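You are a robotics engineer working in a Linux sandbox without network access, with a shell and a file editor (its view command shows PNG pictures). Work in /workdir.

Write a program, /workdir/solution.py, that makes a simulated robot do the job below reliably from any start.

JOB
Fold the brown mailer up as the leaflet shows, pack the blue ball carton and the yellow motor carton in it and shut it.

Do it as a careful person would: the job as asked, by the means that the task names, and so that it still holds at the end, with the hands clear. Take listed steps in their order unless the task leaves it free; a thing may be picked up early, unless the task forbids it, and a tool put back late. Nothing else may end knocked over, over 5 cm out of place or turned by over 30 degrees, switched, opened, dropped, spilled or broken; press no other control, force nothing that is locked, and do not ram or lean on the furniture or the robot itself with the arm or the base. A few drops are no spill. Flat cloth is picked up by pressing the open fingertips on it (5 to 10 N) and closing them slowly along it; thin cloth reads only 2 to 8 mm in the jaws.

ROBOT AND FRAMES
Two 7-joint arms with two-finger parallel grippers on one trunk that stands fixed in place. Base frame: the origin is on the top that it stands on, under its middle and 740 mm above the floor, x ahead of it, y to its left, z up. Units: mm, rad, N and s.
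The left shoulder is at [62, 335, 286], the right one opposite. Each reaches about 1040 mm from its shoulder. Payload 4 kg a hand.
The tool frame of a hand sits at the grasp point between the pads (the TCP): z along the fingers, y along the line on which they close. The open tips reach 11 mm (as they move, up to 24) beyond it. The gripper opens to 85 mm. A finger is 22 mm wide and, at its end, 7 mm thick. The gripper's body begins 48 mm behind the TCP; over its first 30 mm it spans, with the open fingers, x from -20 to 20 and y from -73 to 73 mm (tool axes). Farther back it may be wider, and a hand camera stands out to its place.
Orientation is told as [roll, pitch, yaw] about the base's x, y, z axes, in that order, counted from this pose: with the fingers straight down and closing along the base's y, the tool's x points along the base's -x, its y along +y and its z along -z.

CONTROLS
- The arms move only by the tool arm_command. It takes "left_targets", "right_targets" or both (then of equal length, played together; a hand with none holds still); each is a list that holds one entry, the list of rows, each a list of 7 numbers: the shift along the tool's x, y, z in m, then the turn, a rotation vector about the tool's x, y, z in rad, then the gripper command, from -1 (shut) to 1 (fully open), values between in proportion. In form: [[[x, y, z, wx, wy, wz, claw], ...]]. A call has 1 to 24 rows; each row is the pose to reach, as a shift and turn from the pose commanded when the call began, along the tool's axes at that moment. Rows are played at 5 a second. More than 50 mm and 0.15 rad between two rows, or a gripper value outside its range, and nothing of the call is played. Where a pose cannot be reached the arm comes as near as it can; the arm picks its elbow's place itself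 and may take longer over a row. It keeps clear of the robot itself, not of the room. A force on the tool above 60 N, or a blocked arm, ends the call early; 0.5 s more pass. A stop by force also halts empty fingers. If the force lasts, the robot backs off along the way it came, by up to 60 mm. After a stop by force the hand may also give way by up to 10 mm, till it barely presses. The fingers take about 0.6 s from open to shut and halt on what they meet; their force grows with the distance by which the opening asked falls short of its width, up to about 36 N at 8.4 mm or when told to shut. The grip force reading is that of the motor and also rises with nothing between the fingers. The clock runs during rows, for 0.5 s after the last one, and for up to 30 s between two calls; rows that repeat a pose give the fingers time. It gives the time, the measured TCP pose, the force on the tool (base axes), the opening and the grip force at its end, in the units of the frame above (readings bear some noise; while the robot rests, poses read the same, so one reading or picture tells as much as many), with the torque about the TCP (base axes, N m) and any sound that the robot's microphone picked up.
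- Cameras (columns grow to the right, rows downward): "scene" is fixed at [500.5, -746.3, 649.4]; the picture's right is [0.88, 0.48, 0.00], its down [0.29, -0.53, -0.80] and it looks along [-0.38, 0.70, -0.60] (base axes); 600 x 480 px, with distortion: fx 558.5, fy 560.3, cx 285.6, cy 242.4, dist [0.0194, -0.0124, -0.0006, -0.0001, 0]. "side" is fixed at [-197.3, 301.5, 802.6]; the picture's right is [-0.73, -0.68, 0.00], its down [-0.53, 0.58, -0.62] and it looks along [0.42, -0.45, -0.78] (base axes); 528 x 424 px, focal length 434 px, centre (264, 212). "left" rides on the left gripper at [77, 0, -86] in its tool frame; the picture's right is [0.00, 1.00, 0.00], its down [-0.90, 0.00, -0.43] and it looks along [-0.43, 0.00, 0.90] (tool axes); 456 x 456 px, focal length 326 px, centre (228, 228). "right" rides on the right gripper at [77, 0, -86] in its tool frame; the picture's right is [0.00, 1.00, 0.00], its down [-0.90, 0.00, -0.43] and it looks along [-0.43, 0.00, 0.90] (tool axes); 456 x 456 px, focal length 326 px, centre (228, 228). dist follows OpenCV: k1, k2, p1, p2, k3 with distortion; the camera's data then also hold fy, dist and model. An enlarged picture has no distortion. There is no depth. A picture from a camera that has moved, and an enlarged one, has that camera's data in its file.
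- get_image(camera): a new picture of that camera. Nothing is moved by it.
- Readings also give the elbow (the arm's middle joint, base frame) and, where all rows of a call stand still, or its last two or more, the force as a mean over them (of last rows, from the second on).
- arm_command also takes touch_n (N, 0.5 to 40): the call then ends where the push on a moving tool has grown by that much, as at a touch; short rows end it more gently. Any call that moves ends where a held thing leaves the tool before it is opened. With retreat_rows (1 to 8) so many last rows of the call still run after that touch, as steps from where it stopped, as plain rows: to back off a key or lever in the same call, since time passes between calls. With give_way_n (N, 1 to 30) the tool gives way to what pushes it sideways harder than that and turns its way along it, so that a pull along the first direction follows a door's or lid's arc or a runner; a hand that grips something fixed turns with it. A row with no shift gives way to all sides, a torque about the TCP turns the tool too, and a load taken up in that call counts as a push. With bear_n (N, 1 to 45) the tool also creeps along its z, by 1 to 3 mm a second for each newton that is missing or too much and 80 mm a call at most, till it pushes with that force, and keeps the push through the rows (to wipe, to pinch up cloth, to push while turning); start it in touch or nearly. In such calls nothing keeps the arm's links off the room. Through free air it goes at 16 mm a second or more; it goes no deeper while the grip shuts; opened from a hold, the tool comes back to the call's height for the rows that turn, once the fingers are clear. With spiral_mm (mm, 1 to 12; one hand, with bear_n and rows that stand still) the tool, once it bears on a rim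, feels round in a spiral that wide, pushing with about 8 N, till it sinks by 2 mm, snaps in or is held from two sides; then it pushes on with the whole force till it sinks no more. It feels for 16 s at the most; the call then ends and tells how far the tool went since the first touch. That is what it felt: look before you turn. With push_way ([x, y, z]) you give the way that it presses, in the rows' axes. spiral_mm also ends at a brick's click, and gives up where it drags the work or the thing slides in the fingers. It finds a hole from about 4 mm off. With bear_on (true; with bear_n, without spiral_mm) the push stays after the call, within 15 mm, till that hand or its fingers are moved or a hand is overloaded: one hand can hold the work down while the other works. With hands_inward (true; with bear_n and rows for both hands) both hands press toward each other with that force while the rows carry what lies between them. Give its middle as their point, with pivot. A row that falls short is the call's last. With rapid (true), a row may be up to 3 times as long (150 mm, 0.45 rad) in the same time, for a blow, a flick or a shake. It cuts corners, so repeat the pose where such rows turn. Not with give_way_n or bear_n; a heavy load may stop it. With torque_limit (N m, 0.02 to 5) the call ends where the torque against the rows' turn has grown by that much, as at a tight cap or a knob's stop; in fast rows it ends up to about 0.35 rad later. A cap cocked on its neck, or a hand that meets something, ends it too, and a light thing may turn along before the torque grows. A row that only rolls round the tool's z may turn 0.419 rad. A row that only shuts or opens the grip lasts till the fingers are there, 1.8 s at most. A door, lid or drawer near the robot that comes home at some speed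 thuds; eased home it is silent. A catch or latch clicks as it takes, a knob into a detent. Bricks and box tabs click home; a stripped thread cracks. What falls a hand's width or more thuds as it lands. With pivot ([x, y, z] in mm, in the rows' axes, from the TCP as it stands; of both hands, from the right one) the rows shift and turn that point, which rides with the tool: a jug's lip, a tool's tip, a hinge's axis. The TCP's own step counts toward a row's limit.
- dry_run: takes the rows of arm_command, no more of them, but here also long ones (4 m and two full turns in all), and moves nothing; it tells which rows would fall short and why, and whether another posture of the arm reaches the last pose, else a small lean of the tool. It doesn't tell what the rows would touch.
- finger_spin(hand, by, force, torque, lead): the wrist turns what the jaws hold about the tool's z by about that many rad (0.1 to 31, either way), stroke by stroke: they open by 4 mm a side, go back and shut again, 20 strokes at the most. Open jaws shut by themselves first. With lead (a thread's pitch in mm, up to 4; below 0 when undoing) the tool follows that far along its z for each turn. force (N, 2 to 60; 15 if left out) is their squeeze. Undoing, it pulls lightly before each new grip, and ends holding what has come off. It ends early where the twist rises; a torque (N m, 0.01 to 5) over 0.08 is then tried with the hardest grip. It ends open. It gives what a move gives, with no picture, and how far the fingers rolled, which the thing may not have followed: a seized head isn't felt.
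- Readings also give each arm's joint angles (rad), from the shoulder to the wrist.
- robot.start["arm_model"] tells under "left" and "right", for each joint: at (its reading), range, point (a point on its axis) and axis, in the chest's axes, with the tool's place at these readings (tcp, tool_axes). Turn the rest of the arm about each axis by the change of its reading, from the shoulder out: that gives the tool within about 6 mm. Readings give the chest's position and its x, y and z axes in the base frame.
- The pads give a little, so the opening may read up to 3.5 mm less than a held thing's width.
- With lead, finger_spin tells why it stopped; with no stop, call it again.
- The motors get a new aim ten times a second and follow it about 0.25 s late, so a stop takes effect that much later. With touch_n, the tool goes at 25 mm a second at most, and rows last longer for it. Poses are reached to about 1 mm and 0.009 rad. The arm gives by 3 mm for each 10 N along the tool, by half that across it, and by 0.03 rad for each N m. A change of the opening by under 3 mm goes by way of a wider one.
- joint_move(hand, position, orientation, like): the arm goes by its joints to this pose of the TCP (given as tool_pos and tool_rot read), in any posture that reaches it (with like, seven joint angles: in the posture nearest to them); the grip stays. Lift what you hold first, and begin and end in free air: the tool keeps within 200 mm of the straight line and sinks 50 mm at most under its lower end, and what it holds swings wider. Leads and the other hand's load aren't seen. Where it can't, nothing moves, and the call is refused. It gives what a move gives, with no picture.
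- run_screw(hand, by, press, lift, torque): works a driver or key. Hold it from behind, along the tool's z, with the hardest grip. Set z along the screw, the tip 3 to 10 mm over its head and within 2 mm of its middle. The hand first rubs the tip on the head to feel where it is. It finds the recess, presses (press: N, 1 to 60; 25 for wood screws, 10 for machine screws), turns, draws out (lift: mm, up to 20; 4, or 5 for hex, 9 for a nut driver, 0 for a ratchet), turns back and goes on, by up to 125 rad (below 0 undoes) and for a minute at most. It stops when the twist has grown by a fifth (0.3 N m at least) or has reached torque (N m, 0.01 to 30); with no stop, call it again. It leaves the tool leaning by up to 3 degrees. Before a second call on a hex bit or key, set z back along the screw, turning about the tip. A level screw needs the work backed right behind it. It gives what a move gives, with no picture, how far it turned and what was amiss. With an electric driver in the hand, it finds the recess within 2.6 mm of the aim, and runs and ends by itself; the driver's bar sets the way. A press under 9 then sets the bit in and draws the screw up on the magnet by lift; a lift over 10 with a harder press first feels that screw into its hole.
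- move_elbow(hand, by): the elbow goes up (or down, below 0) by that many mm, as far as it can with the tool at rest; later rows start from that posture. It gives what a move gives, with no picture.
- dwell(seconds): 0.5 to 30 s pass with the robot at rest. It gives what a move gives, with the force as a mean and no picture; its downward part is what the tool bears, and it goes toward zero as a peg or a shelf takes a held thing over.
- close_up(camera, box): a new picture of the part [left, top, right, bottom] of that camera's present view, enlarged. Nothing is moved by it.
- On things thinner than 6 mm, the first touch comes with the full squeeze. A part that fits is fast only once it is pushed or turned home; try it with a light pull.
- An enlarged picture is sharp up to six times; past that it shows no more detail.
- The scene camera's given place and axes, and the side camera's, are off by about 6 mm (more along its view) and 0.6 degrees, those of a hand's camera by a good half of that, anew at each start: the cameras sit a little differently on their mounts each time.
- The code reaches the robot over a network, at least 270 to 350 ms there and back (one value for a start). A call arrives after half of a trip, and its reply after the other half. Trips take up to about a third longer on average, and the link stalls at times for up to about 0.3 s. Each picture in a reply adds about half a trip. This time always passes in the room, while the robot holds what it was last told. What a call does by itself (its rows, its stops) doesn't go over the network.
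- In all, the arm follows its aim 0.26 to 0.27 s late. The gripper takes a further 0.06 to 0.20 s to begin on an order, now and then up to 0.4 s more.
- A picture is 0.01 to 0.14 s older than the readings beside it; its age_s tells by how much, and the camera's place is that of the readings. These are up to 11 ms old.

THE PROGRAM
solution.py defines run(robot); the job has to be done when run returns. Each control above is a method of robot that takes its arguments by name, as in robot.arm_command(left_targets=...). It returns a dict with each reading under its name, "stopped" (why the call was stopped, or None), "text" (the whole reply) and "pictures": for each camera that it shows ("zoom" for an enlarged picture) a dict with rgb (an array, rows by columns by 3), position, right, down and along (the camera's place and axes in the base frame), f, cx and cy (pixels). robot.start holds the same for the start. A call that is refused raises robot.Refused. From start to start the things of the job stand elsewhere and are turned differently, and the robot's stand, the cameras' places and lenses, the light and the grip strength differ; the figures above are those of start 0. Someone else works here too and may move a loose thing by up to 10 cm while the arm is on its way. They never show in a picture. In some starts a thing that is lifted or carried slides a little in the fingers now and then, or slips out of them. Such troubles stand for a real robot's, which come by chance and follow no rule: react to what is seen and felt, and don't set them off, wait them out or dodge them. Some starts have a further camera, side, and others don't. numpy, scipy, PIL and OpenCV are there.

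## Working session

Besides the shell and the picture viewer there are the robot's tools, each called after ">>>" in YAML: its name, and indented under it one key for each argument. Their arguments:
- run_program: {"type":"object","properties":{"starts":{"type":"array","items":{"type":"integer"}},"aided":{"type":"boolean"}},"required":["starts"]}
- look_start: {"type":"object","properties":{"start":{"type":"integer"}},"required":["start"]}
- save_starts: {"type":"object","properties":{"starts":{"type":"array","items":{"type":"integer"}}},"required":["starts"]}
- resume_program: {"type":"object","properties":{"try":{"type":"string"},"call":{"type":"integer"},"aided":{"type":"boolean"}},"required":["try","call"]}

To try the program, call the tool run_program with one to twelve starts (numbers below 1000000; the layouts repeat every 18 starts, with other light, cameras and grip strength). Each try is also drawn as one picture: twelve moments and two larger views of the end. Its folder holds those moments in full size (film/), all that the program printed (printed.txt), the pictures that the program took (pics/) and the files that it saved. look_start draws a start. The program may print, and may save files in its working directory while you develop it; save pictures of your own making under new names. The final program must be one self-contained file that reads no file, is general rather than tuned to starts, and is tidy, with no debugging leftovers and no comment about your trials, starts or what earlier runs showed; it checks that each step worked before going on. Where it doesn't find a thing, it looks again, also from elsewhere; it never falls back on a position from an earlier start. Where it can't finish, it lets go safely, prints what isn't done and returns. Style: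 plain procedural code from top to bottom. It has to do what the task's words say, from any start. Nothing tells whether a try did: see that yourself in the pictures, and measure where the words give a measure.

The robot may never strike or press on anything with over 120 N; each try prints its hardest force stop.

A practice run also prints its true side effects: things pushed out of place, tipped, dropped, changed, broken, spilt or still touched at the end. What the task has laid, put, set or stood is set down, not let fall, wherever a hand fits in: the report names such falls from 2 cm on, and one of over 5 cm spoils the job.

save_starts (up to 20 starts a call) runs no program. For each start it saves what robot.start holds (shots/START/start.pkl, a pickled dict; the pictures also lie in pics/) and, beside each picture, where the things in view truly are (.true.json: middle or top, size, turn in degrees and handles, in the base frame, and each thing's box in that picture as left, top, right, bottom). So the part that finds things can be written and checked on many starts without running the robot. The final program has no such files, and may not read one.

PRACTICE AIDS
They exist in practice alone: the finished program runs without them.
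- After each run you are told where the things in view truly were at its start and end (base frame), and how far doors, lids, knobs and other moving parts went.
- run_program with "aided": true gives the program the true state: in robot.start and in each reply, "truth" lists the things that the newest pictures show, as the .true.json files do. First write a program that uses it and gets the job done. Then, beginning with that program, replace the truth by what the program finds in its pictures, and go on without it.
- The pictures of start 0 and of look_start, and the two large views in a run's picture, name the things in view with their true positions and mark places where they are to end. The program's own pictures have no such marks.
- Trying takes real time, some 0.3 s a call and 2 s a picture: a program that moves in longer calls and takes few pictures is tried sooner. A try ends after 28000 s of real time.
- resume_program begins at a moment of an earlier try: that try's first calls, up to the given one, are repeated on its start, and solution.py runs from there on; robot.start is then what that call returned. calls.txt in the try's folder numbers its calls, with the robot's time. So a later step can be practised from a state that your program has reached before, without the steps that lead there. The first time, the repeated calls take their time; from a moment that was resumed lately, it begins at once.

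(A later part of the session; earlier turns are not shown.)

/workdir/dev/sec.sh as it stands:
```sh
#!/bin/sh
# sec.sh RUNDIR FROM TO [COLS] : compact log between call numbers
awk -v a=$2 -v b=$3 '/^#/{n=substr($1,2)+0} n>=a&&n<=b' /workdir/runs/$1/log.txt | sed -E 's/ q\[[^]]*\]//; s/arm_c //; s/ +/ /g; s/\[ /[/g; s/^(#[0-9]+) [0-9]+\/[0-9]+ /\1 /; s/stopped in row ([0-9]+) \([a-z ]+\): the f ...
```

```bash
cd /workdir; dev/sec.sh 035_start0 66 125 400 | grep -vE "look0|choose" | sed -E 's/ @.*//' | cut -c1-150
```

```text
#66 slide>take_hold>pinch r tip[46 -57 28] F[0.2 0.2 -0.1] w34.2 front=82
#67 slide>take_hold>pinch r tip[46 -57 27] F[0.8 -0. 0.9] w2.9 front=90
#68 raise_back>arrange>slide r tip[-144 -93 27] F[-0.3 -0.1 2.1] w2.9 front=89
#69 raise_back>arrange>slide r tip[-54 -18 28] F[-0.2 0.5 0.4] w2.9 front=89
#70 raise_back>arrange>slide r tip[53 -54 27] F[0.2 -0.1 1.6] w2.9 front=90
#74 raise_back r tip[66 -61 47] F[-2.4 2.6 9.3] w3.1 front=75 +o=3 +t=9
#75 joint enter>approach>swing_to l tip[-35 321 290] F[-0.1 0.2 0. ] w80.6 front=75 +o=3 +t=9
#76 raise_back>enter>approach l tip[-36 316 19] F[0.4 0.5 0.3] w0.2 front=76 +o=3 +t=9
#77 raise_back l tip[-34 260 10] F[-0.5 1.9 -0.8] w0.2 front=76 +o=3 +t=8
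#78 raise_back r tip[51 -58 30] F[0.4 1. 5.2] w3.1 front=89 back=2 lid=2
#79 raise_back>let_go>set_grip r tip[51 -58 30] F[0.1 -0.4 0.7] w29.9 front=82 back=2 lid=2
#80 raise_back>let_go r tip[51 -59 77] F[-0.7 0.2 0.5] w29.9 front=82 back=2 lid=2
#81 raise_back>let_go>rise r tip[48 -62 278] F[0.7 -0.1 0.8] w29.9 front=82 back=2 lid=2
#82 joint raise_back>approach>swing_to r tip[146 -10 280] F[-0.3 -0.1 -0.1] w29.9 front=82 back=2 lid=2
#83 raise_back>approach r tip[145 -10 12] F[0.5 0.5 -1.3] w0.0 front=82 back=2 lid=2
#84 raise_back>bear_down r tip[146 -9 6] F[0.3 -0.3 0.7] w0.0 front=82 back=5 lid=4
#85 raise_back>bear_down r tip[146 -9 3] F[-0.6 -2.4 23.1] w0.0 front=82 back=6 lid=5
#86 raise_back l tip[2 101 167] F[0.3 -0.1 -0.6] w0.2 front=82 back=71 lid=10 flap=2
#87 raise_back l tip[21 23 27] F[-4.9 9.1 10.3] w0.2 front=82 back=140 flap=2 +be=-5 +w=-6 -be=-4
#88 dwell raise_back>wait front=82 back=142 flap=2 +be=-13 +w=-6 -be=-13
#89 raise_back l tip[21 143 43] F[0.8 -0.5 0.1] w0.2 front=82 back=133 +w=-4
#90 raise_back>rise l tip[22 143 283] F[-0.3 0.7 0.2] w0.2 front=82 back=133 +w=-3
#91 raise_back>let_go r tip[146 -10 42] F[0.6 -0.8 -0.3] w0.0 front=81 back=82 +w=-5
#92 raise_back>let_go>rise r tip[143 -11 268] F[0.3 1.3 -0.6] w0.0 front=81 back=82 +w=-5
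== raise_back rt=323 front=81 back=82 +w=-5
#97 joint park>travel>swing_to r tip[358 -301 316] F[-0.5 -0.8 0.7] w0.0 front=81 back=82 +w=-5
#98 joint take_hold>approach>swing_to l tip[-57 -54 276] F[0. -0.4 -0.6] w0.2 front=81 back=82 +w=-5
#103 hold_front>take_hold>approach l tip[-61 -54 77] F[-0.7 -0.6 0.7] w33.9 front=81 back=82 +w=-5
#104 hold_front>take_hold>pinch l tip[-59 -55 29] F[0.5 -0.2 0.7] w33.9 front=81 back=82 +w=-5
#105 hold_front>take_hold>pinch l tip[-57 -55 28] F[-0.3 -0.4 0.3] w2.9 front=90 back=80 +w=-5
#106 joint enter>approach>swing_to r tip[191 85 281] F[0.8 0.3 1.2] w0.0 front=90 back=78 +w=-5
#107 fold_ears>enter>approach r tip[194 84 23] F[0.1 -0.3 0.2] w0.0 front=90 back=78 +w=-5
#108 fold_ears>sweep r tip[130 84 21] F[0.6 0.2 0. ] w0.0 front=90 back=77 +w=-5
#109 fold_ears>sweep r tip[65 34 19] F[-0.3 -0.6 0.7] w0.0 front=90 back=75 +be=148 +w=-5
#110 dwell fold_ears>sweep>wait front=90 back=72 +be=147 +w=-5
#111 fold_ears>sweep r tip[176 19 21] F[0.9 0. -0.7] w0.0 front=90 back=72 +be=83 +w=-5
#112 fold_ears>sweep r tip[132 -86 19] F[0.4 -0.1 -0.7] w0.0 front=90 back=72 +be=83 +w=-5
#113 fold_ears>sweep r tip[72 -29 18] F[0.8 0.5 0.4] w0.0 front=90 back=73 +fe=144 +be=83 +w=-5
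#114 dwell fold_ears>sweep>wait front=90 back=73 +fe=144 +be=83 +w=-5
#115 fold_ears>sweep r tip[180 -24 20] F[-0.8 -0.3 -0.3] w0.0 front=90 back=73 +fe=81 +be=83 +w=-5
#116 fold_ears>rise r tip[177 -21 279] F[-0.1 -0.1 0.2] w0.0 front=90 back=73 +fe=81 +be=83 +w=-5
== fold_ears rt=407 front=90 back=73 +fe=81 +be=83 +w=-5
#120 joint park>travel>swing_to r tip[203 -48 316] F[-0.3 0.7 0.4] w0.0 front=90 back=73 +fe=81 +be=83 +w=-5
#121 take_hold>let_go>set_grip l tip[-57 -54 29] F[-0.5 0.4 -0.4] w29.9 front=82 back=73 +fe=81 +be=83 +w=-5
#122 slide>take_hold>let_go l tip[-55 -53 78] F[1. -0.2 0. ] w29.9 front=82 back=73 +fe=81 +be=83 +w=-5
#123 take_hold>let_go>rise l tip[-57 -54 281] F[0.3 0.2 0.8] w29.9 front=82 back=73 +fe=81 +be=83 +w=-5
#124 joint take_hold>approach>swing_to l tip[31 -54 276] F[0.3 0.5 -0.2] w29.9 front=82 back=73 +fe=81 +be=83 +w=-5
```

```bash
cd /workdir; dev/sec.sh 035_start6 70 100 400 | grep -vE "look0" | cut -c1-170; grep -A1 -B3 REFUSED runs/035_start1/log.txt | head -12 | sed -E 's/ front=.*@/ @/' | cut -c1-330
```

```text
#70 raise_back>arrange>slide l tip[-69 65 28] F[0.5 0.4 0.7] w2.8 front=90 +fe=-5 -fe=-14 @210,-172,-120 
#71 move_ arrange>slide>raise_elbow l tip[-28 -54 27] F[0.8 0.4 -1.2] w2.8 front=90 +fe=-5 -fe=-14 @209,-172,-120 ['left hand out of reach, approached as far as the arm c
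#72 raise_back>arrange>slide l tip[-28 -54 27] F[0.2 -0.8 2.5] w2.8 front=90 +fe=-5 -fe=-14 @209,-172,-120 
#76 raise_back l tip[-46 -59 50] F[-0.4 2.4 -0.6] w3.6 front=75 +fe=-5 +o=-13 +t=-4 -fe=-11 -o=5 -t=2 @222,-159,-115 tilt11 
#77 joint enter>approach>swing_to r tip[39 313 281] F[-0.3 0.7 0. ] w0.0 front=75 +fe=-5 +o=-13 +t=-4 -fe=-11 -o=4 -t=2 @222,-159,-115 tilt11 
#78 raise_back>enter>approach r tip[37 313 24] F[0.2 1.2 0.7] w0.0 front=76 +fe=-5 +o=-13 +t=-4 -fe=-11 -o=4 -t=2 @222,-159,-115 tilt11 
#79 raise_back r tip[39 262 8] F[-0.5 -0.1 1.4] w0.0 front=76 +fe=-5 +o=-13 +t=-4 -fe=-11 -o=4 -t=2 @222,-159,-115 tilt11 
#80 raise_back l tip[-28 -57 28] F[-1.8 -0.9 3.3] w5.5 front=89 +fe=-5 +t=-4 -fe=-11 @215,-169,-113 tilt4 
#81 raise_back>let_go>set_grip l tip[-28 -56 27] F[0.7 -0.4 -0.1] w30.1 front=83 +fe=-5 +t=-4 -fe=-11 @215,-166,-110 
#82 raise_back>let_go l tip[-28 -56 78] F[-0.1 -0.3 -0.5] w30.1 front=83 +fe=-5 +t=-4 -fe=-11 @215,-166,-110 
#83 raise_back>let_go>rise l tip[-27 -56 275] F[0.9 -1.5 -0.3] w30.1 front=83 +fe=-5 -fe=-11 @215,-166,-110 
#84 joint raise_back>approach>swing_to l tip[-146 -10 279] F[-0.6 -0.7 -0.5] w30.1 front=83 +fe=-5 -fe=-11 @215,-166,-110 
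#85 raise_back>approach l tip[-144 -10 13] F[1. 0.7 0.3] w0.0 front=83 +fe=-5 -fe=-11 @215,-166,-110 
#86 raise_back>bear_down l tip[-147 -10 5] F[0.5 -0.6 1.7] w0.0 front=83 +fe=-5 -fe=-11 @215,-167,-110 TOUCH8
#87 raise_back>bear_down l tip[-147 -10 3] F[-2.6 -2.7 25.3] w0.0 front=83 +fe=-5 -fe=-11 @215,-167,-110 
#88 raise_back r tip[2 105 165] F[-0.5 0.4 -0.9] w0.0 front=83 +fe=-5 -fe=-11 @215,-167,-110 
#89 raise_back r tip[-18 22 24] F[0.8 0.1 0.5] w0.0 front=83 +fe=-5 -fe=-11 @215,-167,-110 
#90 dwell raise_back>wait front=83 +fe=-5 -fe=-11 @215,-167,-110 
#91 raise_back r tip[-16 144 44] F[0.9 -0.1 0. ] w0.0 front=83 +fe=-5 -fe=-11 @215,-167,-110 
#92 raise_back>rise r tip[-18 143 282] F[0.3 -0.3 -0.3] w0.0 front=83 +fe=-5 -fe=-11 @215,-167,-110 
#93 raise_back>let_go l tip[-147 -10 43] F[0.8 -0.4 0.6] w0.0 front=83 +fe=-5 -fe=-11 @215,-167,-110 
#94 raise_back>let_go>rise l tip[-145 -10 268] F[0.5 0.7 -0.8] w0.0 front=83 +fe=-5 -fe=-11 @215,-167,-110 
!! back_off Failed('a fold has sprung back')
 choose 1 0.2s [216.2 -166.7 -110.5] side 1 margin 24 {'work': 'right', 'hold': 'left', 'hold_side': 'left'} {'work': 25, 'hold': (-30, 0, 1), 'hold_side': (0, 1)} {'work
#126 405/288 arm_c take_hold>let_go>set_grip l tip[-53 -55  29] F[-0.4  0.   0.6] w30.1 q[ 1.4  0.7 -0.   1.9  0.3  0.5 -1.2] @239,-110,-30  
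#127 406/290 arm_c slide>take_hold>let_go l tip[-53 -55  79] F[0.2 0.4 1.1] w30.1 q[ 1.4  0.6 -0.   1.9  0.3  0.6 -1.1] @239,-110,-30  
#128 408/292 arm_c take_hold>let_go>rise l tip[-52 -55 278] F[0.6 0.2 0.3] w30.1 q[ 1.4  0.3 -0.1  1.5  0.2  1.2 -1. ] @239,-110,-30  
#129 REFUSED joint_move left it found no way there; nothing moved
#130 412/298 joint take_hold>approach>swing_to l tip[  3 -58 278] F[ 0.3 -1.1  0.3] w30.1 q[ 0.8  0.5 -0.6  1.4  0.2  1.3  0.7] @239,-110,-30  
#131 REFUSED joint_move left it found no way there; nothing moved
#132 414/300 joint take_hold>approach>swing_to l tip[ 16 -58 278] F[0.  0.  0.1] w30.1 q[ 0.8  0.6 -0.6  1.2  0.1  1.4  1.1] @239,-110,-30  
#133 416/303 joint take_hold>approach>swing_to l tip[ 30 -58 277] F[ 0.4  1.1 -0.4] w30.1 q[ 0.9  0.6 -0.6  1.1  0.1  1.5  1.6] @239,-110,-30  
#134 417/305 joint take_hold>approach>swing_to l tip[ 44 -56 277] F[-0.3  0.1 -0.5] w30.1 q[ 0.9  0.7 -0.5  0.9  0.2  1.6  2. ] @239,-110,-30  
#135 REFUSED joint_move left it found no way there; nothing moved
!! back_off Failed('the left arm finds no way to its next pose')
  look010 ['sc', 'si', 'le', 'ri'] 433/451 doubt 0.4 4.2s [-0.3  2.   0.3] {}
```

```bash
cd /workdir; grep -B3 -A3 "blocked" runs/035_start4/log.txt | head -24 | sed -E 's/ front=.*@/ @/; s/ +/ /g' | cut -c1-260; tail -5 runs/035_start6/log.txt | sed -E 's/ +/ /g' | cut -c1-260; grep -h "look0" runs/035_start[0169]/log.txt | awk '{print}' | sed -E 's/ +/ /g' | cut -c1-110 | awk 'NR%4==0' | head -24
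```

```text
 look011 ['sc', 'si', 'le', 'ri'] 404/425 doubt 0.3 0.6s [1.4 0.2 0.4] {}
#123 376/270 arm_c raise_front>enter>approach r tip[42 21 27] F[ 0.3 -1. 0.3] w81.0 q[ 2.1 0.7 0.8 2.5 1.1 -0.1 -2.9] @207,-68,73 
#124 379/274 arm_c raise_front>bear_down r tip[41 19 18] F[-0. 0.1 0.2] w81.0 q[ 2. 0.7 0.7 2.5 0.6 -0.1 -2.4] @207,-68,73 stopped in row 8 (right hand): the force on the tool changed by as much as was asked; the 
#125 383/276 arm_c raise_front>bear_down r tip[39 18 11] F[-0. 0.4 2.6] w81.4 q[ 2. 0.8 0.7 2.5 0.4 -0.1 -2.2] @208,-63,74 stopped in row 3 (right hand): the arm was blocked (hand on something outside); the comman ["right hand out of reach, approached as far a
!! back_off Failed('the right hand did not get through (stopped in row 3 (right hand): the arm was blocked (hand on something outside); the commanded pose is now the measured one)')
#126 384/277 arm_c back_off>back_off>set_grip r tip[39 19 13] F[1.4 1. 3.8] w85.7 q[ 2. 0.8 0.7 2.5 0.4 -0.1 -2.2] @207,-64,74 ['stops so far: 1']
#127 387/279 arm_c back_off>back_off r tip[27 35 58] F[-0.4 0.8 -0.1] w85.2 q[ 2.1 0.6 0.7 2.5 0.4 0.1 -2.2] @207,-64,74 ['stops so far: 1']
#128 388/281 arm_c back_off>back_off>rise r tip[ 25 35 290] F[ 0.1 -0.2 -0.5] w85.2 q[ 2.4 -0.1 0.7 2.1 0.6 1.1 -2.2] @207,-64,74 ['stops so far: 1']
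--
#138 408/296 arm_c raise_front>enter>approach r tip[42 16 27] F[-0.4 -0.5 -0.6] w80.4 q[ 2.1 0.7 0.8 2.5 1.1 -0.2 -2.8] @207,-64,74 ['stops so far: 1']
#139 410/298 arm_c raise_front>bear_down r tip[41 22 18] F[0.8 0. 1.2] w80.4 q[ 2.1 0.8 0.8 2.5 0.7 -0.1 -2.6] @207,-64,74 stopped in row 8 (right hand): the force on the tool changed by as much as was asked; the ['stops so far: 1']
#140 414/300 arm_c raise_front>bear_down r tip[39 23 10] F[-1.9 -0.9 4.3] w82.3 q[ 2. 0.8 0.7 2.5 0.5 -0.1 -2.4] @207,-59,74 ["right hand out of reach, approached as far as the arm can: row 2 (row 2: the arm would meet the robot's body; short by 0.0 mm and 0.0
#141 417/302 joint enter>approach>swing_to l tip[264 -39 328] F[ 0.4 0. -0.1] w80.2 q[ 0.4 -0. -0.1 1.8 -0. 1.4 0. ] @203,-47,75 stopped (right hand): the arm was blocked (forearm on the robot's body); the commanded pos ['the right forearm leant on something, 
!! back_off Failed("the left arm was stopped on its way (stopped (right hand): the arm was blocked (forearm on the robot's body); the commanded pose is now the measured one)")
#142 419/304 arm_c back_off>back_off>set_grip r tip[48 32 8] F[2.5 1.1 6.6] w84.1 q[ 2. 0.8 0.7 2.5 0.5 -0.2 -2.4] @203,-48,74 ['hardest press of base, trunk or arm so far: 83 N', 'stops so far: 2']
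#143 421/306 arm_c back_off>back_off r tip[34 47 51] F[-0.7 -0.5 -0.1] w85.2 q[ 2.1 0.6 0.7 2.5 0.5 0. -2.4] @202,-51,74 ['hardest press of base, trunk or arm so far: 83 N', 'stops so far: 2']
#144 422/308 arm_c back_off>back_off>rise r tip[ 35 48 292] F[-0.1 0.1 0.2] w85.2 q[ 2.3 -0.1 0.6 2.1 0.5 1.1 -2.2] @202,-51,74 ['hardest press of base, trunk or arm so far: 83 N', 'stops so far: 2']
 look031 ['sc', 'si', 'ri'] 211/223 doubt 0.8 0.1s [ 1. -0.8 -0.4] {'lid': '-83/-115', 'flap': '33/39'}
!! back_off Failed('the tabs of a side wall did not click home')
#389 1474/903 arm_c back_off>back_off>set_grip l tip[ 58 -55 27] F[ 0.9 -0.1 0.4] w19.0 q[1.3 0.6 0. 1.9 0.2 0.4 2.2] front=83 back=62 lid=-115 flap=39 +fe=79 +be=82 -fe=84 -be=81 -o=44 -t=30 -i=69 @274,-174,150 
#390 1477/905 arm_c back_off>back_off l tip[ 67 -55 77] F[-0.4 -0.3 -0.6] w19.0 q[ 1.2 0.5 -0. 1.9 0.2 0.6 2.3] front=83 back=62 lid=-115 flap=39 +fe=79 +be=82 -fe=84 -be=81 -o=44 -t=30 -i=69 @274,-174,150 
#391 1480/908 arm_c back_off>back_off>rise l tip[ 67 -53 276] F[-1.2 0.2 -0.4] w19.0 q[ 1.2 0.3 -0.1 1.6 0.1 1.2 2.4] front=83 back=62 lid=-83 flap=39 +fe=79 +be=82 -fe=84 -be=81 -o=44 -t=30 -i=69 @274,-174,150 
 search yellow look001 16 [ 92.1 194. 190.1] 121/123 doubt 2.9 ([94.0, 195.0, 14.0], 12.0, 0)
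 look005 ['sc', 'si', 'le'] 286/296 doubt 0.5 0.1s [ 1. -0.4 -0.4] {'front': '83/90'}
 look009 ['sc', 'si', 'le', 'ri'] 412/429 doubt 0.4 0.2s [ 0.2 -0.5 -0. ] {}
 look013 ['sc', 'si', 'ri'] 223/236 doubt 0.8 0.2s [-0.7 0.3 0.1] {}
 look017 ['sc', 'si', 'le', 'ri'] 434/450 doubt 0.6 3.7s [-1. 0.3 0.3] {'-i': '60/66'}
 look021 ['sc', 'si', 'ri', 'ri', 'ri'] 20/450 doubt 2.2 1.6s [ 3. 67.9 -5.5] {'front': '86/72', 'back': '59/7
 look025 ['sc', 'si', 'ri', 'ri'] 183/416 doubt 0.7 1.6s [-1.2 -2.3 0.3] {'front': '73/81', 'back': '65/71', '
 look029 ['sc', 'si', 'le', 'ri'] 247/295 doubt 0.7 0.3s [ 0.5 -1.4 0.2] {'flap': '7/26', '+o': '25/12'}
 search mailer look000 4 [ 244.3 -103.8 81.1] 275/364 doubt 0.5 ([246.0, -104.0, 2.0], 81.0, 0)
 look002 ['sc', 'si', 'le', 'ri'] 452/459 doubt 0.3 0.2s [-1.2 1.2 0.2] {}
 look006 ['sc', 'si', 'le', 'ri'] 442/461 doubt 0.4 0.4s [-0.6 1.7 -0.1] {}
 look010 ['sc', 'si', 'le', 'ri'] 433/451 doubt 0.4 4.2s [-0.3 2. 0.3] {}
 search mailer look000 4 [ 193.3 -190.9 36. ] 137/276 doubt 1.0 ([189.0, -193.0, 2.0], 37.0, 0)
 look002 ['sc', 'si', 'le'] 332/338 doubt 0.4 0.2s [ 1.2 -0.6 -0.4] {}
 look006 ['sc', 'si', 'le', 'ri'] 438/463 doubt 0.4 1.9s [ 1.2 0.4 -0.5] {'-fe': '0/-11'}
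 look010 ['sc', 'si', 'le', 'ri'] 334/352 doubt 0.5 0.2s [-0. -0.4 -0.1] {'-fe': '-0/-11'}
 look014 ['sc', 'si', 'le', 'ri'] 442/463 doubt 0.5 0.2s [ 0.7 -0.3 -0.3] {'-fe': '-0/-11'}
 look018 ['sc', 'si', 'ri', 'ri'] 89/425 doubt 1.1 1.4s [-1.8 1.2 -0.6] {'back': '73/60', 'lid': '1/-85', 'fla
 look022 ['sc', 'si', 'ri'] 209/221 doubt 0.8 0.1s [ 0.1 -0.7 0.3] {'lid': '-82/-114'}
 look026 ['sc', 'si', 'le', 'ri'] 331/343 doubt 0.5 3.7s [ 1. -0.2 -0.1] {}
 look030 ['sc', 'si', 'le', 'ri'] 336/347 doubt 0.4 0.2s [ 1.3 -0.5 -0.4] {}
 search blue look001 16 [ 97.4 604.1 33.3] 89/126 doubt 3.4 ([97.0, 605.0, 13.0], -146.0, 0)
 look004 ['sc', 'si', 'le', 'ri'] 370/372 doubt 0.4 3.3s [ 0.9 -0.1 -0.4] {}
```

```bash
cd /workdir && wc -l src/*.py dev/*.py && cat src/a_base.py src/b_motion.py
```

```text
   201 src/a_base.py
   111 src/b_motion.py
   257 src/c_plan.py
   161 src/d1_views.py
   185 src/d2_fit.py
   154 src/d3_look.py
   138 src/e_hold.py
   287 src/f_steps.py
   132 src/g_pack.py
    61 src/h_run.py
    86 dev/aid.py
    21 dev/e1.py
    35 dev/e2.py
    18 dev/e3.py
    16 dev/e4.py
    17 dev/e5.py
    10 dev/e6.py
     7 dev/e7.py
     8 dev/e8.py
    10 dev/e9.py
    29 dev/fake.py
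    90 dev/geo.py
   143 dev/lib.py
     9 dev/mont.py
    86 dev/steps.py
    14 dev/t1.py
    14 dev/t2.py
    32 dev/t3.py
    32 dev/t4.py
    11 dev/truthlook.py
    23 dev/util.py
    30 dev/vl.py
     6 dev/x1.py
     9 dev/x2.py
  2443 total
"""Folds the brown mailer, packs the two cartons in it and shuts it.

Lengths are in mm, angles in degrees and forces in N unless a name says otherwise.
The mailer's own frame has u along its long walls, v towards the lid and z up.
A place is (x, y, yaw) of that frame on the bench; a pose is (position, axes, opening) of a hand.
"""
from itertools import product
from types import SimpleNamespace

import cv2
import numpy as np
from scipy.spatial.transform import Rotation

U, V, Z = np.eye(3)
HANDS = ('left', 'right')
SIDE = {'left': 1, 'right': -1}
OTHER = {'left': 'right', 'right': 'left'}
DOWN = np.diag([-1.0, 1.0, -1.0])       # the tool's axes at zero roll, pitch and yaw
UPPER_ARM, FOREARM, HAND_LENGTH = 421.0, 314.4, 309.5
CORNER = np.array([-11.0, 0.0, 0.0])    # the fingertips' narrow edge, on the side away from the camera
CLEAR = 300.0                           # a hand at this height passes over everything on the bench
CARD = 3.0
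CARTONS = {'blue': (72.0, 44.0, 17.0), 'yellow': (62.0, 36.0, 20.0)}
TRAY_FLOOR = 4.0

S = SimpleNamespace()                   # what is known of the robot, the room and the mailer


class Failed(Exception):
    """A step did not come out as it should."""


# ---------------------------------------------------------------- geometry

def vec(*values):
    return np.array(values, float)


def cos(deg):
    return np.cos(np.radians(deg))


def sin(deg):
    return np.sin(np.radians(deg))


def wrap(angle, half=180.0):
    return (angle + half) % (2 * half) - half


def dot(a, b):
    return np.einsum('...i,...i->...', a, b)


def length(v):
    return np.sqrt(dot(v, v))


def unit(v):
    v = np.asarray(v, float)
    return v / np.maximum(length(v), 1e-9)[..., None]


def rot(axis, deg):
    return cv2.Rodrigues(unit(axis) * np.radians(deg))[0]


def heading(deg):
    return np.stack([cos(deg), sin(deg), 0 * cos(deg)], -1)


def bearing(v):
    return np.degrees(np.arctan2(v[..., 1], v[..., 0]))


def grid(*ranges):
    return np.stack(np.meshgrid(*ranges, indexing='ij'), -1).reshape(-1, len(ranges)).astype(float)


def axes(z, x):
    """Axes with this z, and with x as near to the one given as can be."""
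    z = unit(z)
    x = unit(x - z * dot(x, z))
    return np.column_stack([x, np.cross(z, x), z])


def lean(deg, way, camera):
    """Axes of a hand that points down, its wrist leaning towards way and its camera facing camera."""
    return axes(-(cos(deg) * Z + sin(deg) * unit(way)), camera)


def tip_length(opening):
    """How far the fingertips reach beyond the grasp point."""
    return np.sqrt(57.5 ** 2 - (opening / 2 - 5.5) ** 2) - 33.2


def tips(point, R, opening=0.0, offset=(0, 0, 0)):
    """The pose that puts a spot of the fingertips, offset from their middle, at point."""
    return np.asarray(point, float) - R @ (vec(0, 0, tip_length(opening)) + offset), R, opening


def shifted(pose, shift):
    return pose[0] + shift, pose[1], pose[2]


def opened(pose, opening):
    return pose[0], pose[1], opening


def above(pose):
    return shifted(pose, Z * max(0.0, CLEAR - pose[0][2]))


def frames(places):
    """Origins and axes of one place or of an array of places."""
    places = np.asarray(places, float)
    u, v = heading(places[..., 2]), heading(places[..., 2] + 90)
    return places * vec(1, 1, 0), np.stack([u, v, np.cross(u, v)], -1)


def placed(pose, place=None):
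    """A pose in the mailer's frame, told in the base frame."""
    origin, M = frames(S.place if place is None else place)
    return origin + M @ pose[0], M @ pose[1], pose[2]


def spots(points, places):
    """Where points of a thing lie when it stands at these places."""
    origin, M = frames(places)
    return origin[..., None, :] + points @ np.swapaxes(M, -1, -2)


def apart(a, b):
    return length((a - b)[..., :2]) + 2 * np.abs(wrap((a - b)[..., 2]))


def unplaced(pose):
    origin, M = frames(S.place)
    return M.T @ (pose[0] - origin), M.T @ pose[1], pose[2]


# ---------------------------------------------------------------- the mailer

def rectangle(u0, u1, v0, v1):
    return [(u0, v0), (u1, v0), (u1, v1), (u0, v1)]


def make_panels():
    """Each panel's parent, a point on its crease, the crease's direction and its outline on the flat blank."""
    panels = {
        'base': (None, (0, 0), (1, 0), rectangle(-93, 93, -54, 54)),
        'front': ('base', (0, -54), (-1, 0), rectangle(-90.2, 90.2, -114.5, -54)),
        'back': ('base', (0, 54), (1, 0), rectangle(-90.2, 90.2, 54, 115)),
        'lid': ('back', (0, 115), (1, 0), rectangle(-82.5, 82.5, 115, 219.3)),
        'flap': ('lid', (0, 219.3), (1, 0), [(-77.7, 219.3), (77.7, 219.3), (77.7, 254), (71, 268), (57, 274.3),
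                                             (-57, 274.3), (-71, 268), (-77.7, 254)])}
    ear = [(90.2, 57), (136.5, 57), (139.7, 60), (139.7, 97), (114.5, 111), (90.2, 112.5)]
    wing = [(82.5, 117.5), (97, 122), (110, 130), (123, 145), (134, 162), (134, 194.5), (82.5, 212)]
    for s in (1, -1):
        for name, parent, crease, outline in (
                ('front ear', 'front', 90.2, [(u, -v) for u, v in ear]),
                ('back ear', 'back', 90.2, ear),
                ('outer', 'base', 93, rectangle(93, 154.3, -55.3, 55.3)),
                ('top', ('outer', s), 154.3, rectangle(154.3, 160.7, -51, 51)),
                ('inner', ('top', s), 160.7, [(160.7, -51), (219.5, -48), (219.5, 48), (160.7, 51)]),
                ('front tab', ('inner', s), 219.5, rectangle(219.5, 222.5, -37.5, -19)),
                ('back tab', ('inner', s), 219.5, rectangle(219.5, 222.5, 19, 37.5)),
                ('wing', 'lid', 82.5, wing)):
            panels[name, s] = (parent, (s * crease, 0), (0, -s), [(s * u, v) for u, v in outline])
    return panels


PANELS = make_panels()


def panel_frames(folds):
    """The turn and shift that take each panel from the flat blank to where these folds put it."""
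    result = {}
    for name, (parent, point, way, _) in PANELS.items():
        R, t = result.get(parent, (np.eye(3), np.zeros(3)))
        Q, crease = rot(vec(*way, 0), folds.get(name, 0.0)), vec(*point, CARD / 2)
        result[name] = R @ Q, t + R @ (crease - Q @ crease)
    return result


def mailer_points(folds):
    """Corners and edge middles of all panels, in the mailer's frame."""
    points = []
    for name, (R, t) in panel_frames(folds).items():
        corners = np.array([(u, v, CARD / 2) for u, v in PANELS[name][3]])
        if len(corners) == 4:
            corners = np.vstack([corners, (corners + np.roll(corners, 1, 0)) / 2])
        points.extend(corners @ R.T + t)
    points = np.array(points)
    return points[np.unique(np.round(points / 20), axis=0, return_index=True)[1]]


def swung(crease, outward, deg, radius):
    """A point on the outer face of a panel that has been folded up by deg."""
    return crease + radius * (cos(deg) * outward + sin(deg) * Z) + CARD / 2 * (sin(deg) * outward - cos(deg) * Z)


# ---------------------------------------------------------------- moving the arms

def call(control, **arguments):
    reply = getattr(S.robot, control)(**arguments)
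    S.readings.update(reply)
    S.clicks += sum(line.count('click') for line in reply['text'].split('\n') if line.startswith('heard'))
    return reply


def width(hand):
    return S.readings[hand + '_grip_width']


def measured(hand):
    R = Rotation.from_euler('xyz', S.readings[hand + '_tool_rot']).as_matrix() @ DOWN
    return np.array(S.readings[hand + '_tool_pos'], float), R, S.aim[hand][2]


def between(a, b, step, turn):
    """Evenly spaced poses after a up to b, at most step (mm) and turn (rad) apart."""
    spin = Rotation.from_matrix(a[1].T @ b[1]).as_rotvec()
    count = int(max(length(b[0] - a[0]) / step, length(spin) / turn)) + 1
    return [(a[0] + (b[0] - a[0]) * t, a[1] @ Rotation.from_rotvec(spin * t).as_matrix(), a[2] + (b[2] - a[2]) * t)
            for t in np.arange(1, count + 1) / count]


def glide(hand, poses, step=45.0, turn=0.14, **options):
    """Moves a hand through poses in the base frame. Returns whether a touch ended the move."""
    rows = []
    for pose in poses:
        rows += between(rows[-1] if rows else S.aim[hand], pose, step, turn)
    while rows:
        part, (p, R, _) = rows[:24], S.aim[hand]
        targets = [[*map(float, R.T @ (q - p) / 1000), *map(float, Rotation.from_matrix(R.T @ Q).as_rotvec()),
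                    float(np.clip(opening / 42.5 - 1, -1, 1))] for q, Q, opening in part]
        stopped = call('arm_command', **{hand + '_targets': [targets]}, **options)['stopped'] or ''
        S.aim[hand] = part[-1]
        now = measured(hand)
        astray = length(now[0] - part[-1][0]) > 22 or np.trace(now[1].T @ part[-1][1]) < 2.97
        if stopped or astray or 'bear_n' in options:
            S.aim[hand] = now
        if 'left the tool' in stopped and hand != S.carrier:
            rest = rows[min(int(np.argmin([length(row[0] - now[0]) for row in part])) + 1, len(rows) - 1):]
            rows = between(now, rest[0], step, turn) + rest[1:]
        elif stopped and 'touch_n' in options and 'left the tool' not in stopped:
            return True
        elif stopped or (astray and 'bear_n' not in options):
            raise Failed(f'the {hand} hand did not get through' + (f' ({stopped})' if stopped else ''))
        else:
            rows = rows[24:]
    return False


def work(hand, poses, step=45.0, turn=0.14, **options):
    """Moves a hand through poses in the mailer's frame."""
    return glide(hand, [placed(pose) for pose in poses], step, turn, **options)


def set_grip(hand, opening):
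    glide(hand, [opened(S.aim[hand], opening)])


def wait(seconds):
    call('dwell', seconds=seconds)


def rise(hand):
    """Takes a hand straight up until it is above everything on the bench."""
    if S.aim[hand][0][2] < CLEAR - 30:
        try:
            glide(hand, [above(S.aim[hand])])
        except Failed:
            if measured(hand)[0][2] < CLEAR - 80:
                raise
        S.aim[hand] = measured(hand)


def swing_to(hand, pose, swivel):
    """Goes to a pose in free air by the joints, with the elbow swung as planned."""
    start = measured(hand)
    for stops in (1, 2, 4):
        try:
            for p, R, _ in between(start, pose, length(pose[0] - start[0]) / (stops - 0.5) + 1, np.inf):
                like = np.clip(posture(hand, p, R, swivel)[0], -3.05, 3.05)
                reply = call('joint_move', hand=hand, position=p.tolist(), like=like.tolist(),
                             orientation=Rotation.from_matrix(R @ DOWN).as_euler('xyz').tolist())
                S.aim[hand] = start = measured(hand)
                if reply['stopped']:
                    raise Failed(f'the {hand} arm was stopped on its way ({reply["stopped"]})')
            return
        except S.robot.Refused:
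            continue
    raise Failed(f'the {hand} arm finds no way to its next pose')


def travel(hand, pose, swivel=0.0):
    """Goes up, over everything and straight down to a pose in the base frame."""
    rise(hand)
    swing_to(hand, above(pose), swivel)
    if pose[0][2] < CLEAR or abs(pose[2] - S.aim[hand][2]) > 1:
        glide(hand, [opened(S.aim[hand], pose[2]), pose])
        S.aim[hand] = measured(hand)


def raise_elbow(hand):
    """Undoes the elbow's drift to one side."""
    p, R, _ = measured(hand)
    if np.abs(S.readings[hand + '_elbow'] - posture(hand, p, R, 0.0)[1]).max() > 70:
        call('move_elbow', hand=hand, by=100)
```

```bash
cd /workdir && cat src/c_plan.py
```

```text
# ---------------------------------------------------------------- choosing where and how to work

def shoulder(hand):
    return vec(60, 330 * SIDE[hand], 286)


def posture(hand, p, R, swivel):
    """Joint angles (rad), elbow and wrist for arrays of poses; swivel swings the elbow outward."""
    g, along = SIDE[hand], R[..., 2]
    wrist = p - HAND_LENGTH * along
    span = length(wrist - shoulder(hand))[..., None]
    line = (wrist - shoulder(hand)) / span
    top = unit(Z - line * line[..., 2:])
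    part = np.clip((UPPER_ARM ** 2 - FOREARM ** 2 + span ** 2) / (2 * span), -420, 420)
    out = top * cos(swivel) + g * np.cross(top, line) * sin(swivel)
    elbow = shoulder(hand) + line * part + out * np.sqrt(UPPER_ARM ** 2 - part ** 2)
    upper, fore = unit(elbow - shoulder(hand)), unit(wrist - elbow)
    forward = np.where(dot(upper[..., :2], line[..., :2]) < 0, -1, 1)
    q1 = np.arctan2(upper[..., 1] * forward, upper[..., 0] * forward)
    level, hinge = heading(np.degrees(q1) + 90), unit(np.cross(upper, fore))
    q3 = np.arctan2(-dot(hinge, np.cross(level, upper)), dot(hinge, level))
    below = np.cross(hinge, fore)
    bend = np.where(dot(along, below) < 0, -1, 1)
    q5 = np.arctan2(dot(along, hinge) * bend, dot(along, below) * bend)
    carried = below - (dot(below, along) / (1.0001 + dot(fore, along)))[..., None] * (fore + along)
    twist = np.arctan2(-dot(R[..., 0], np.cross(along, carried)), -dot(R[..., 0], carried))
    joints = [-g * q1, forward * np.arccos(upper[..., 2]), g * q3, np.arccos(np.clip(dot(upper, fore), -1, 1)),
              g * q5, bend * np.arccos(np.clip(dot(along, fore), -1, 1)), g * (twist - q5)]
    return np.stack(joints, -1), elbow, wrist


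LINK_RADII = vec(60, 65, 55, 55, 55, 50, 50, 45, 35, 20)


def arm_points(hand, p, R, elbow, wrist):
    """Middles of the balls, with LINK_RADII, that stand for an arm from its upper part to its fingertips."""
    along = R[..., 2]
    return np.stack([(shoulder(hand) + elbow) / 2, elbow, (2 * elbow + wrist) / 3, (elbow + 2 * wrist) / 3, wrist,
                     p - 230 * along, p - 150 * along, p - 75 * along, p - 100 * along + 70 * R[..., 0],
                     p + 5 * along], -2)


def arm_now(hand):
    p, R, _ = measured(hand)
    return arm_points(hand, p, R, np.array(S.readings[hand + '_elbow'], float), p - HAND_LENGTH * R[..., 2])


def make_block(points, height):
    """An upright block of this height round these points: its sides' outward ways and offsets, and its height."""
    corners = cv2.approxPolyDP(cv2.convexHull(points[:, :2].astype(np.float32)), 8, True)[:, 0]
    ways = heading(np.r_[bearing(np.roll(corners, -1, 0) - corners) - 90, 0, 90, 180, 270])
    return ways, (points @ ways.T).max(0), height


def block_distance(points, ways, offsets, height):
    return np.maximum((points @ ways.T - offsets).max(-1), points[..., 2] - height)


def edge_distance(points, edges):
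    """How far points lie within some of the bench's edges, each given as its outward way and its offset."""
    return np.min([offset - points @ way for way, offset in edges], 0)


def post_distance(points, x, y, radius, height):
    return np.maximum(np.hypot(points[..., 0] - x, points[..., 1] - y) - radius, points[..., 2] - height)


def arm_room(hand, points):
    """The least gap between an arm and the room, the mast and the other arm's foot."""
    gaps = [post_distance(points, 0, 0, 25, 2000), post_distance(points, 0, 0, 65, 90),
            post_distance(points, 60, -330 * SIDE[hand], 70, 360)]
    gaps += [block_distance(points, *block) for block in S.blocks.values()]
    gaps.append(edge_distance(points, S.walls) - vec(-200, 90, 50, 20, 10, 10, 10, 10, 10, 10))
    own = post_distance(points[..., 5:, :], 60, 330 * SIDE[hand], 60, 350) - LINK_RADII[5:]
    return np.minimum((np.min(gaps, 0) - LINK_RADII).min(-1), own.min(-1))


def arms_gap(a, b):
    """The least gap between two arms behind their hands; a and b are arrays of (..., poses, balls, 3)."""
    a, b = a[..., :, None, :7, None, :], b[..., None, :, None, :7, :]
    return (length(a - b) - LINK_RADII[:7, None] - LINK_RADII[:7]).min((-1, -2, -3, -4))


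def ease(hand, p, R, swivels=(0, -20, 20), avoid=None):
    """How far (about in mm) an arm stays from its limits along each of several paths, given as (paths, poses, ...).

    Returns that margin, the swivel that gives it and the arm's balls."""
    best = None
    for swivel in swivels:
        q, elbow, wrist = posture(hand, p, R, swivel)
        span, points = length(wrist - shoulder(hand)), arm_points(hand, p, R, elbow, wrist)
        twist = np.unwrap(q[..., 4] + q[..., 6], axis=-1)
        roll = np.abs(twist - q[..., 4] * np.minimum(1, np.abs(q[..., 5]) / 0.5))
        margin = np.min([span - 246, 730 - span, (2.02 - np.abs(q[..., 5])) * 250, (2.95 - roll) * 100,
                         (3.0 - np.abs(q[..., 0])) * 100, arm_room(hand, points)], 0).min(-1)
        if avoid is not None:
            margin = np.minimum(margin, arms_gap(points, avoid))
        margin = np.minimum(margin, 45) - 0.2 * abs(swivel)
        if best is None:
            best = margin, np.full(margin.shape, float(swivel)), points
        better = margin > best[0]
        best = (np.where(better, margin, best[0]), np.where(better, swivel, best[1]),
                np.where(better[:, None, None, None], points, best[2]))
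    return best


def ease_at(hand, poses, places, **options):
    """The same for a path in the mailer's frame at each of several places."""
    origin, M = frames(places)
    p, R = np.array([pose[0] for pose in poses]), np.array([pose[1] for pose in poses])
    return ease(hand, origin[:, None] + p @ M.transpose(0, 2, 1), M[:, None] @ R, **options)


def ease_of(hand, paths, **options):
    """The same for several paths of one length in the base frame."""
    return ease(hand, np.array([[pose[0] for pose in path] for path in paths]),
                np.array([[pose[1] for pose in path] for path in paths]), **options)


def mailer_room(places):
    """The least gap round the mailer at these places. What lies flat slides under the robot's feet."""
    points = mailer_points(S.folds)
    every = spots(points, places)
    standing = every[..., points[:, 2] > 12, :]
    gaps = [(edge_distance(every, S.walls) - 10).min(-1)]
    gaps += [(block_distance(every, *block) - 5).min(-1) for block in S.blocks.values()]
    if standing.size:
        gaps += [post_distance(standing, *post).min(-1)
                 for post in ((0, 0, 65, 300), (60, 330, 55, 300), (60, -330, 55, 300))]
    return np.min(gaps, 0)


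def support(points, places):
    """How far these points of the mailer lie within the bench."""
    return edge_distance(spots(np.array(points, float), places), S.edges).min(-1)


def weight_centre():
    centres, areas = [], []
    for name, (R, t) in panel_frames(S.folds).items():
        outline = np.array(PANELS[name][3], np.float32)
        centres.append(R @ vec(*outline.mean(0), 0) + t)
        areas.append(cv2.contourArea(outline))
    return np.average(centres, 0, areas)


def stations(spacing, turn):
    """Places at which the mailer stands safely as it is folded now."""
    places = grid(range(-150, 561, spacing), range(-560, 561, spacing), range(-180, 180, turn))
    places = places[support([weight_centre(), np.zeros(3)], places) > 30]
    return places[mailer_room(places) > 10]


def effort(places):
    """What it costs to bring the mailer to these places, in the units of a margin."""
    change = length((places - S.place)[..., :2]) / 40 + np.abs(wrap(places[..., 2] - S.place[2])) / 25
    return change + 10 * (change > 0)


def sample(path, count=5):
    """A few poses that stand for a path and for the way down to it."""
    return [above(path[0])] + [path[i] for i in np.unique(np.linspace(0, len(path) - 1, count).round().astype(int))]


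def way_of(side=0, on_bench=((0, 0, 0),), workers=HANDS, **parts):
    """A way to do a step: for each of its parts, the paths to pick from. The holder does those named hold."""
    return SimpleNamespace(side=side, on_bench=on_bench, workers=workers, parts=parts)


def choose(ways, places):
    """Ranks the ways of doing a step together with the hands and the places for it, the best first."""
    plans = []
    for way, worker in ((way, worker) for way in ways for worker in way.workers):
        hands = {name: OTHER[worker] if name.startswith('hold') else worker for name in way.parts}
        margin = np.minimum(support(way.on_bench, places) + 15, 45)
        for name, paths in way.parts.items():
            live = margin >= min(-10, margin.max())
            margin[live] = np.minimum(margin[live], np.max(
                [screen(hands[name], sample(path), places[live]) for path in paths.values()], 0))
        for k in np.argsort(effort(places) - np.minimum(margin, 35))[:12]:
            plans.append(detailed(way, hands, places[k], margin[k]))
    return sorted(plans, key=lambda plan: -plan.score)


def detailed(way, hands, place, margin):
    """Picks the path and the elbow's swivel for each part of a way at one place."""
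    plan = SimpleNamespace(way=way, side=way.side, place=place, hand=hands, key={}, path={}, swivel={}, balls={})
    for name in sorted(way.parts, key=lambda name: name.startswith('hold')):
        others = [balls[1:] for part, balls in plan.balls.items() if hands[part] != hands[name]]
        options = []
        for key, path in way.parts[name].items():
            (room,), (swivel,), (balls,) = ease_at(hands[name], sample(path, 9), [place])
            room = min([room] + [arms_gap(balls[1:], other) + 15 for other in others])
            options.append((min(room, 30) + 10 * ((hands[name], key) == (S.holder, S.grip)), room, key, swivel, balls))
        _, room, plan.key[name], plan.swivel[name], plan.balls[name] = max(options, key=lambda option: option[0])
        plan.path[name] = way.parts[name][plan.key[name]]
        margin = min(margin, room)
    plan.margin, plan.score = margin, min(margin, 35) - effort(place)
    return plan


def screen(hand, poses, places):
    """The margin of a path at many places, worked out in full only where the wrist is within reach."""
    span = length(spots(np.array([p - HAND_LENGTH * R[:, 2] for p, R, _ in poses]), places) - shoulder(hand))
    margin = np.minimum(span - 246, 730 - span).min(-1)
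    near = margin > -10
    if near.any():
        margin[near] = ease_at(hand, poses, places[near])[0]
    return margin


def route(hand, grip, start, goal, vias, room):
    """The margin, the places and the swivel of the best way to take a thing from start to goal by this grip.

    It goes straight or by one of the vias; room tells the margins of the thing itself at arrays of places."""
    best = -np.inf, None, 0.0
    for straight in (True, False):
        options = []
        for extra in (0, -360, 360):
            end = vec(goal[0], goal[1], start[2] + wrap(goal[2] - start[2]) + extra)
            if abs(end[2] - start[2]) < 300:
                middle = (start + end) / 2
                for via in [middle] if straight else vias:
                    via = vec(via[0], via[1], middle[2] + wrap(via[2] - middle[2]))
                    options.append(np.vstack([np.linspace(start, via, 8), np.linspace(via, end, 8)[1:]]))
        options = np.array(options)
        cost = length(np.diff(options, axis=1) * vec(1, 1, 2)).sum(-1) / 60
        keep = np.argsort(cost)[:600]
        options, cost = options[keep], cost[keep]
        origin, M = frames(options)
        margin, swivel, _ = ease(hand, origin + M @ grip[0], M @ grip[1], swivels=(0, -20, 20, -45, 45))
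        gaps = room(options)
        margin = np.minimum(margin, (gaps[:, 1:] + np.maximum(0, 10 - gaps[:, :1])).min(-1) + 5)
        i = np.argmax(np.minimum(margin, 25) - cost)
        if margin[i] > best[0]:
            best = margin[i], options[i], swivel[i]
        if best[0] > 15:
            break
    return best


def park(hand, avoid):
    """Takes an idle hand to where it is clear of the other arm's balls in avoid."""
    if S.aim[hand][0][2] > CLEAR - 30 and arms_gap(arm_now(hand)[None], avoid) > 70:
        return
    poses = []
    for turn in range(-30, 91, 15):
        way = heading(SIDE[hand] * turn)
        for radius, height, tilt in ((300, 340, 0), (420, 340, 0), (480, 480, 35), (480, 800, 80)):
            p = shoulder(hand) * vec(1, 1, 0) + way * radius + Z * height
            poses.append((p, lean(tilt, -way, way + Z), S.aim[hand][2]))
    margin, swivel, balls = ease_of(hand, [[pose] for pose in poses])
    margin = np.minimum(margin, np.minimum(arms_gap(balls, avoid) - 40, 40))
    i = np.argmax(margin - np.array([length(pose[0] - S.aim[hand][0]) for pose in poses]) / 40)
    travel(hand, poses[i], swivel[i])
```

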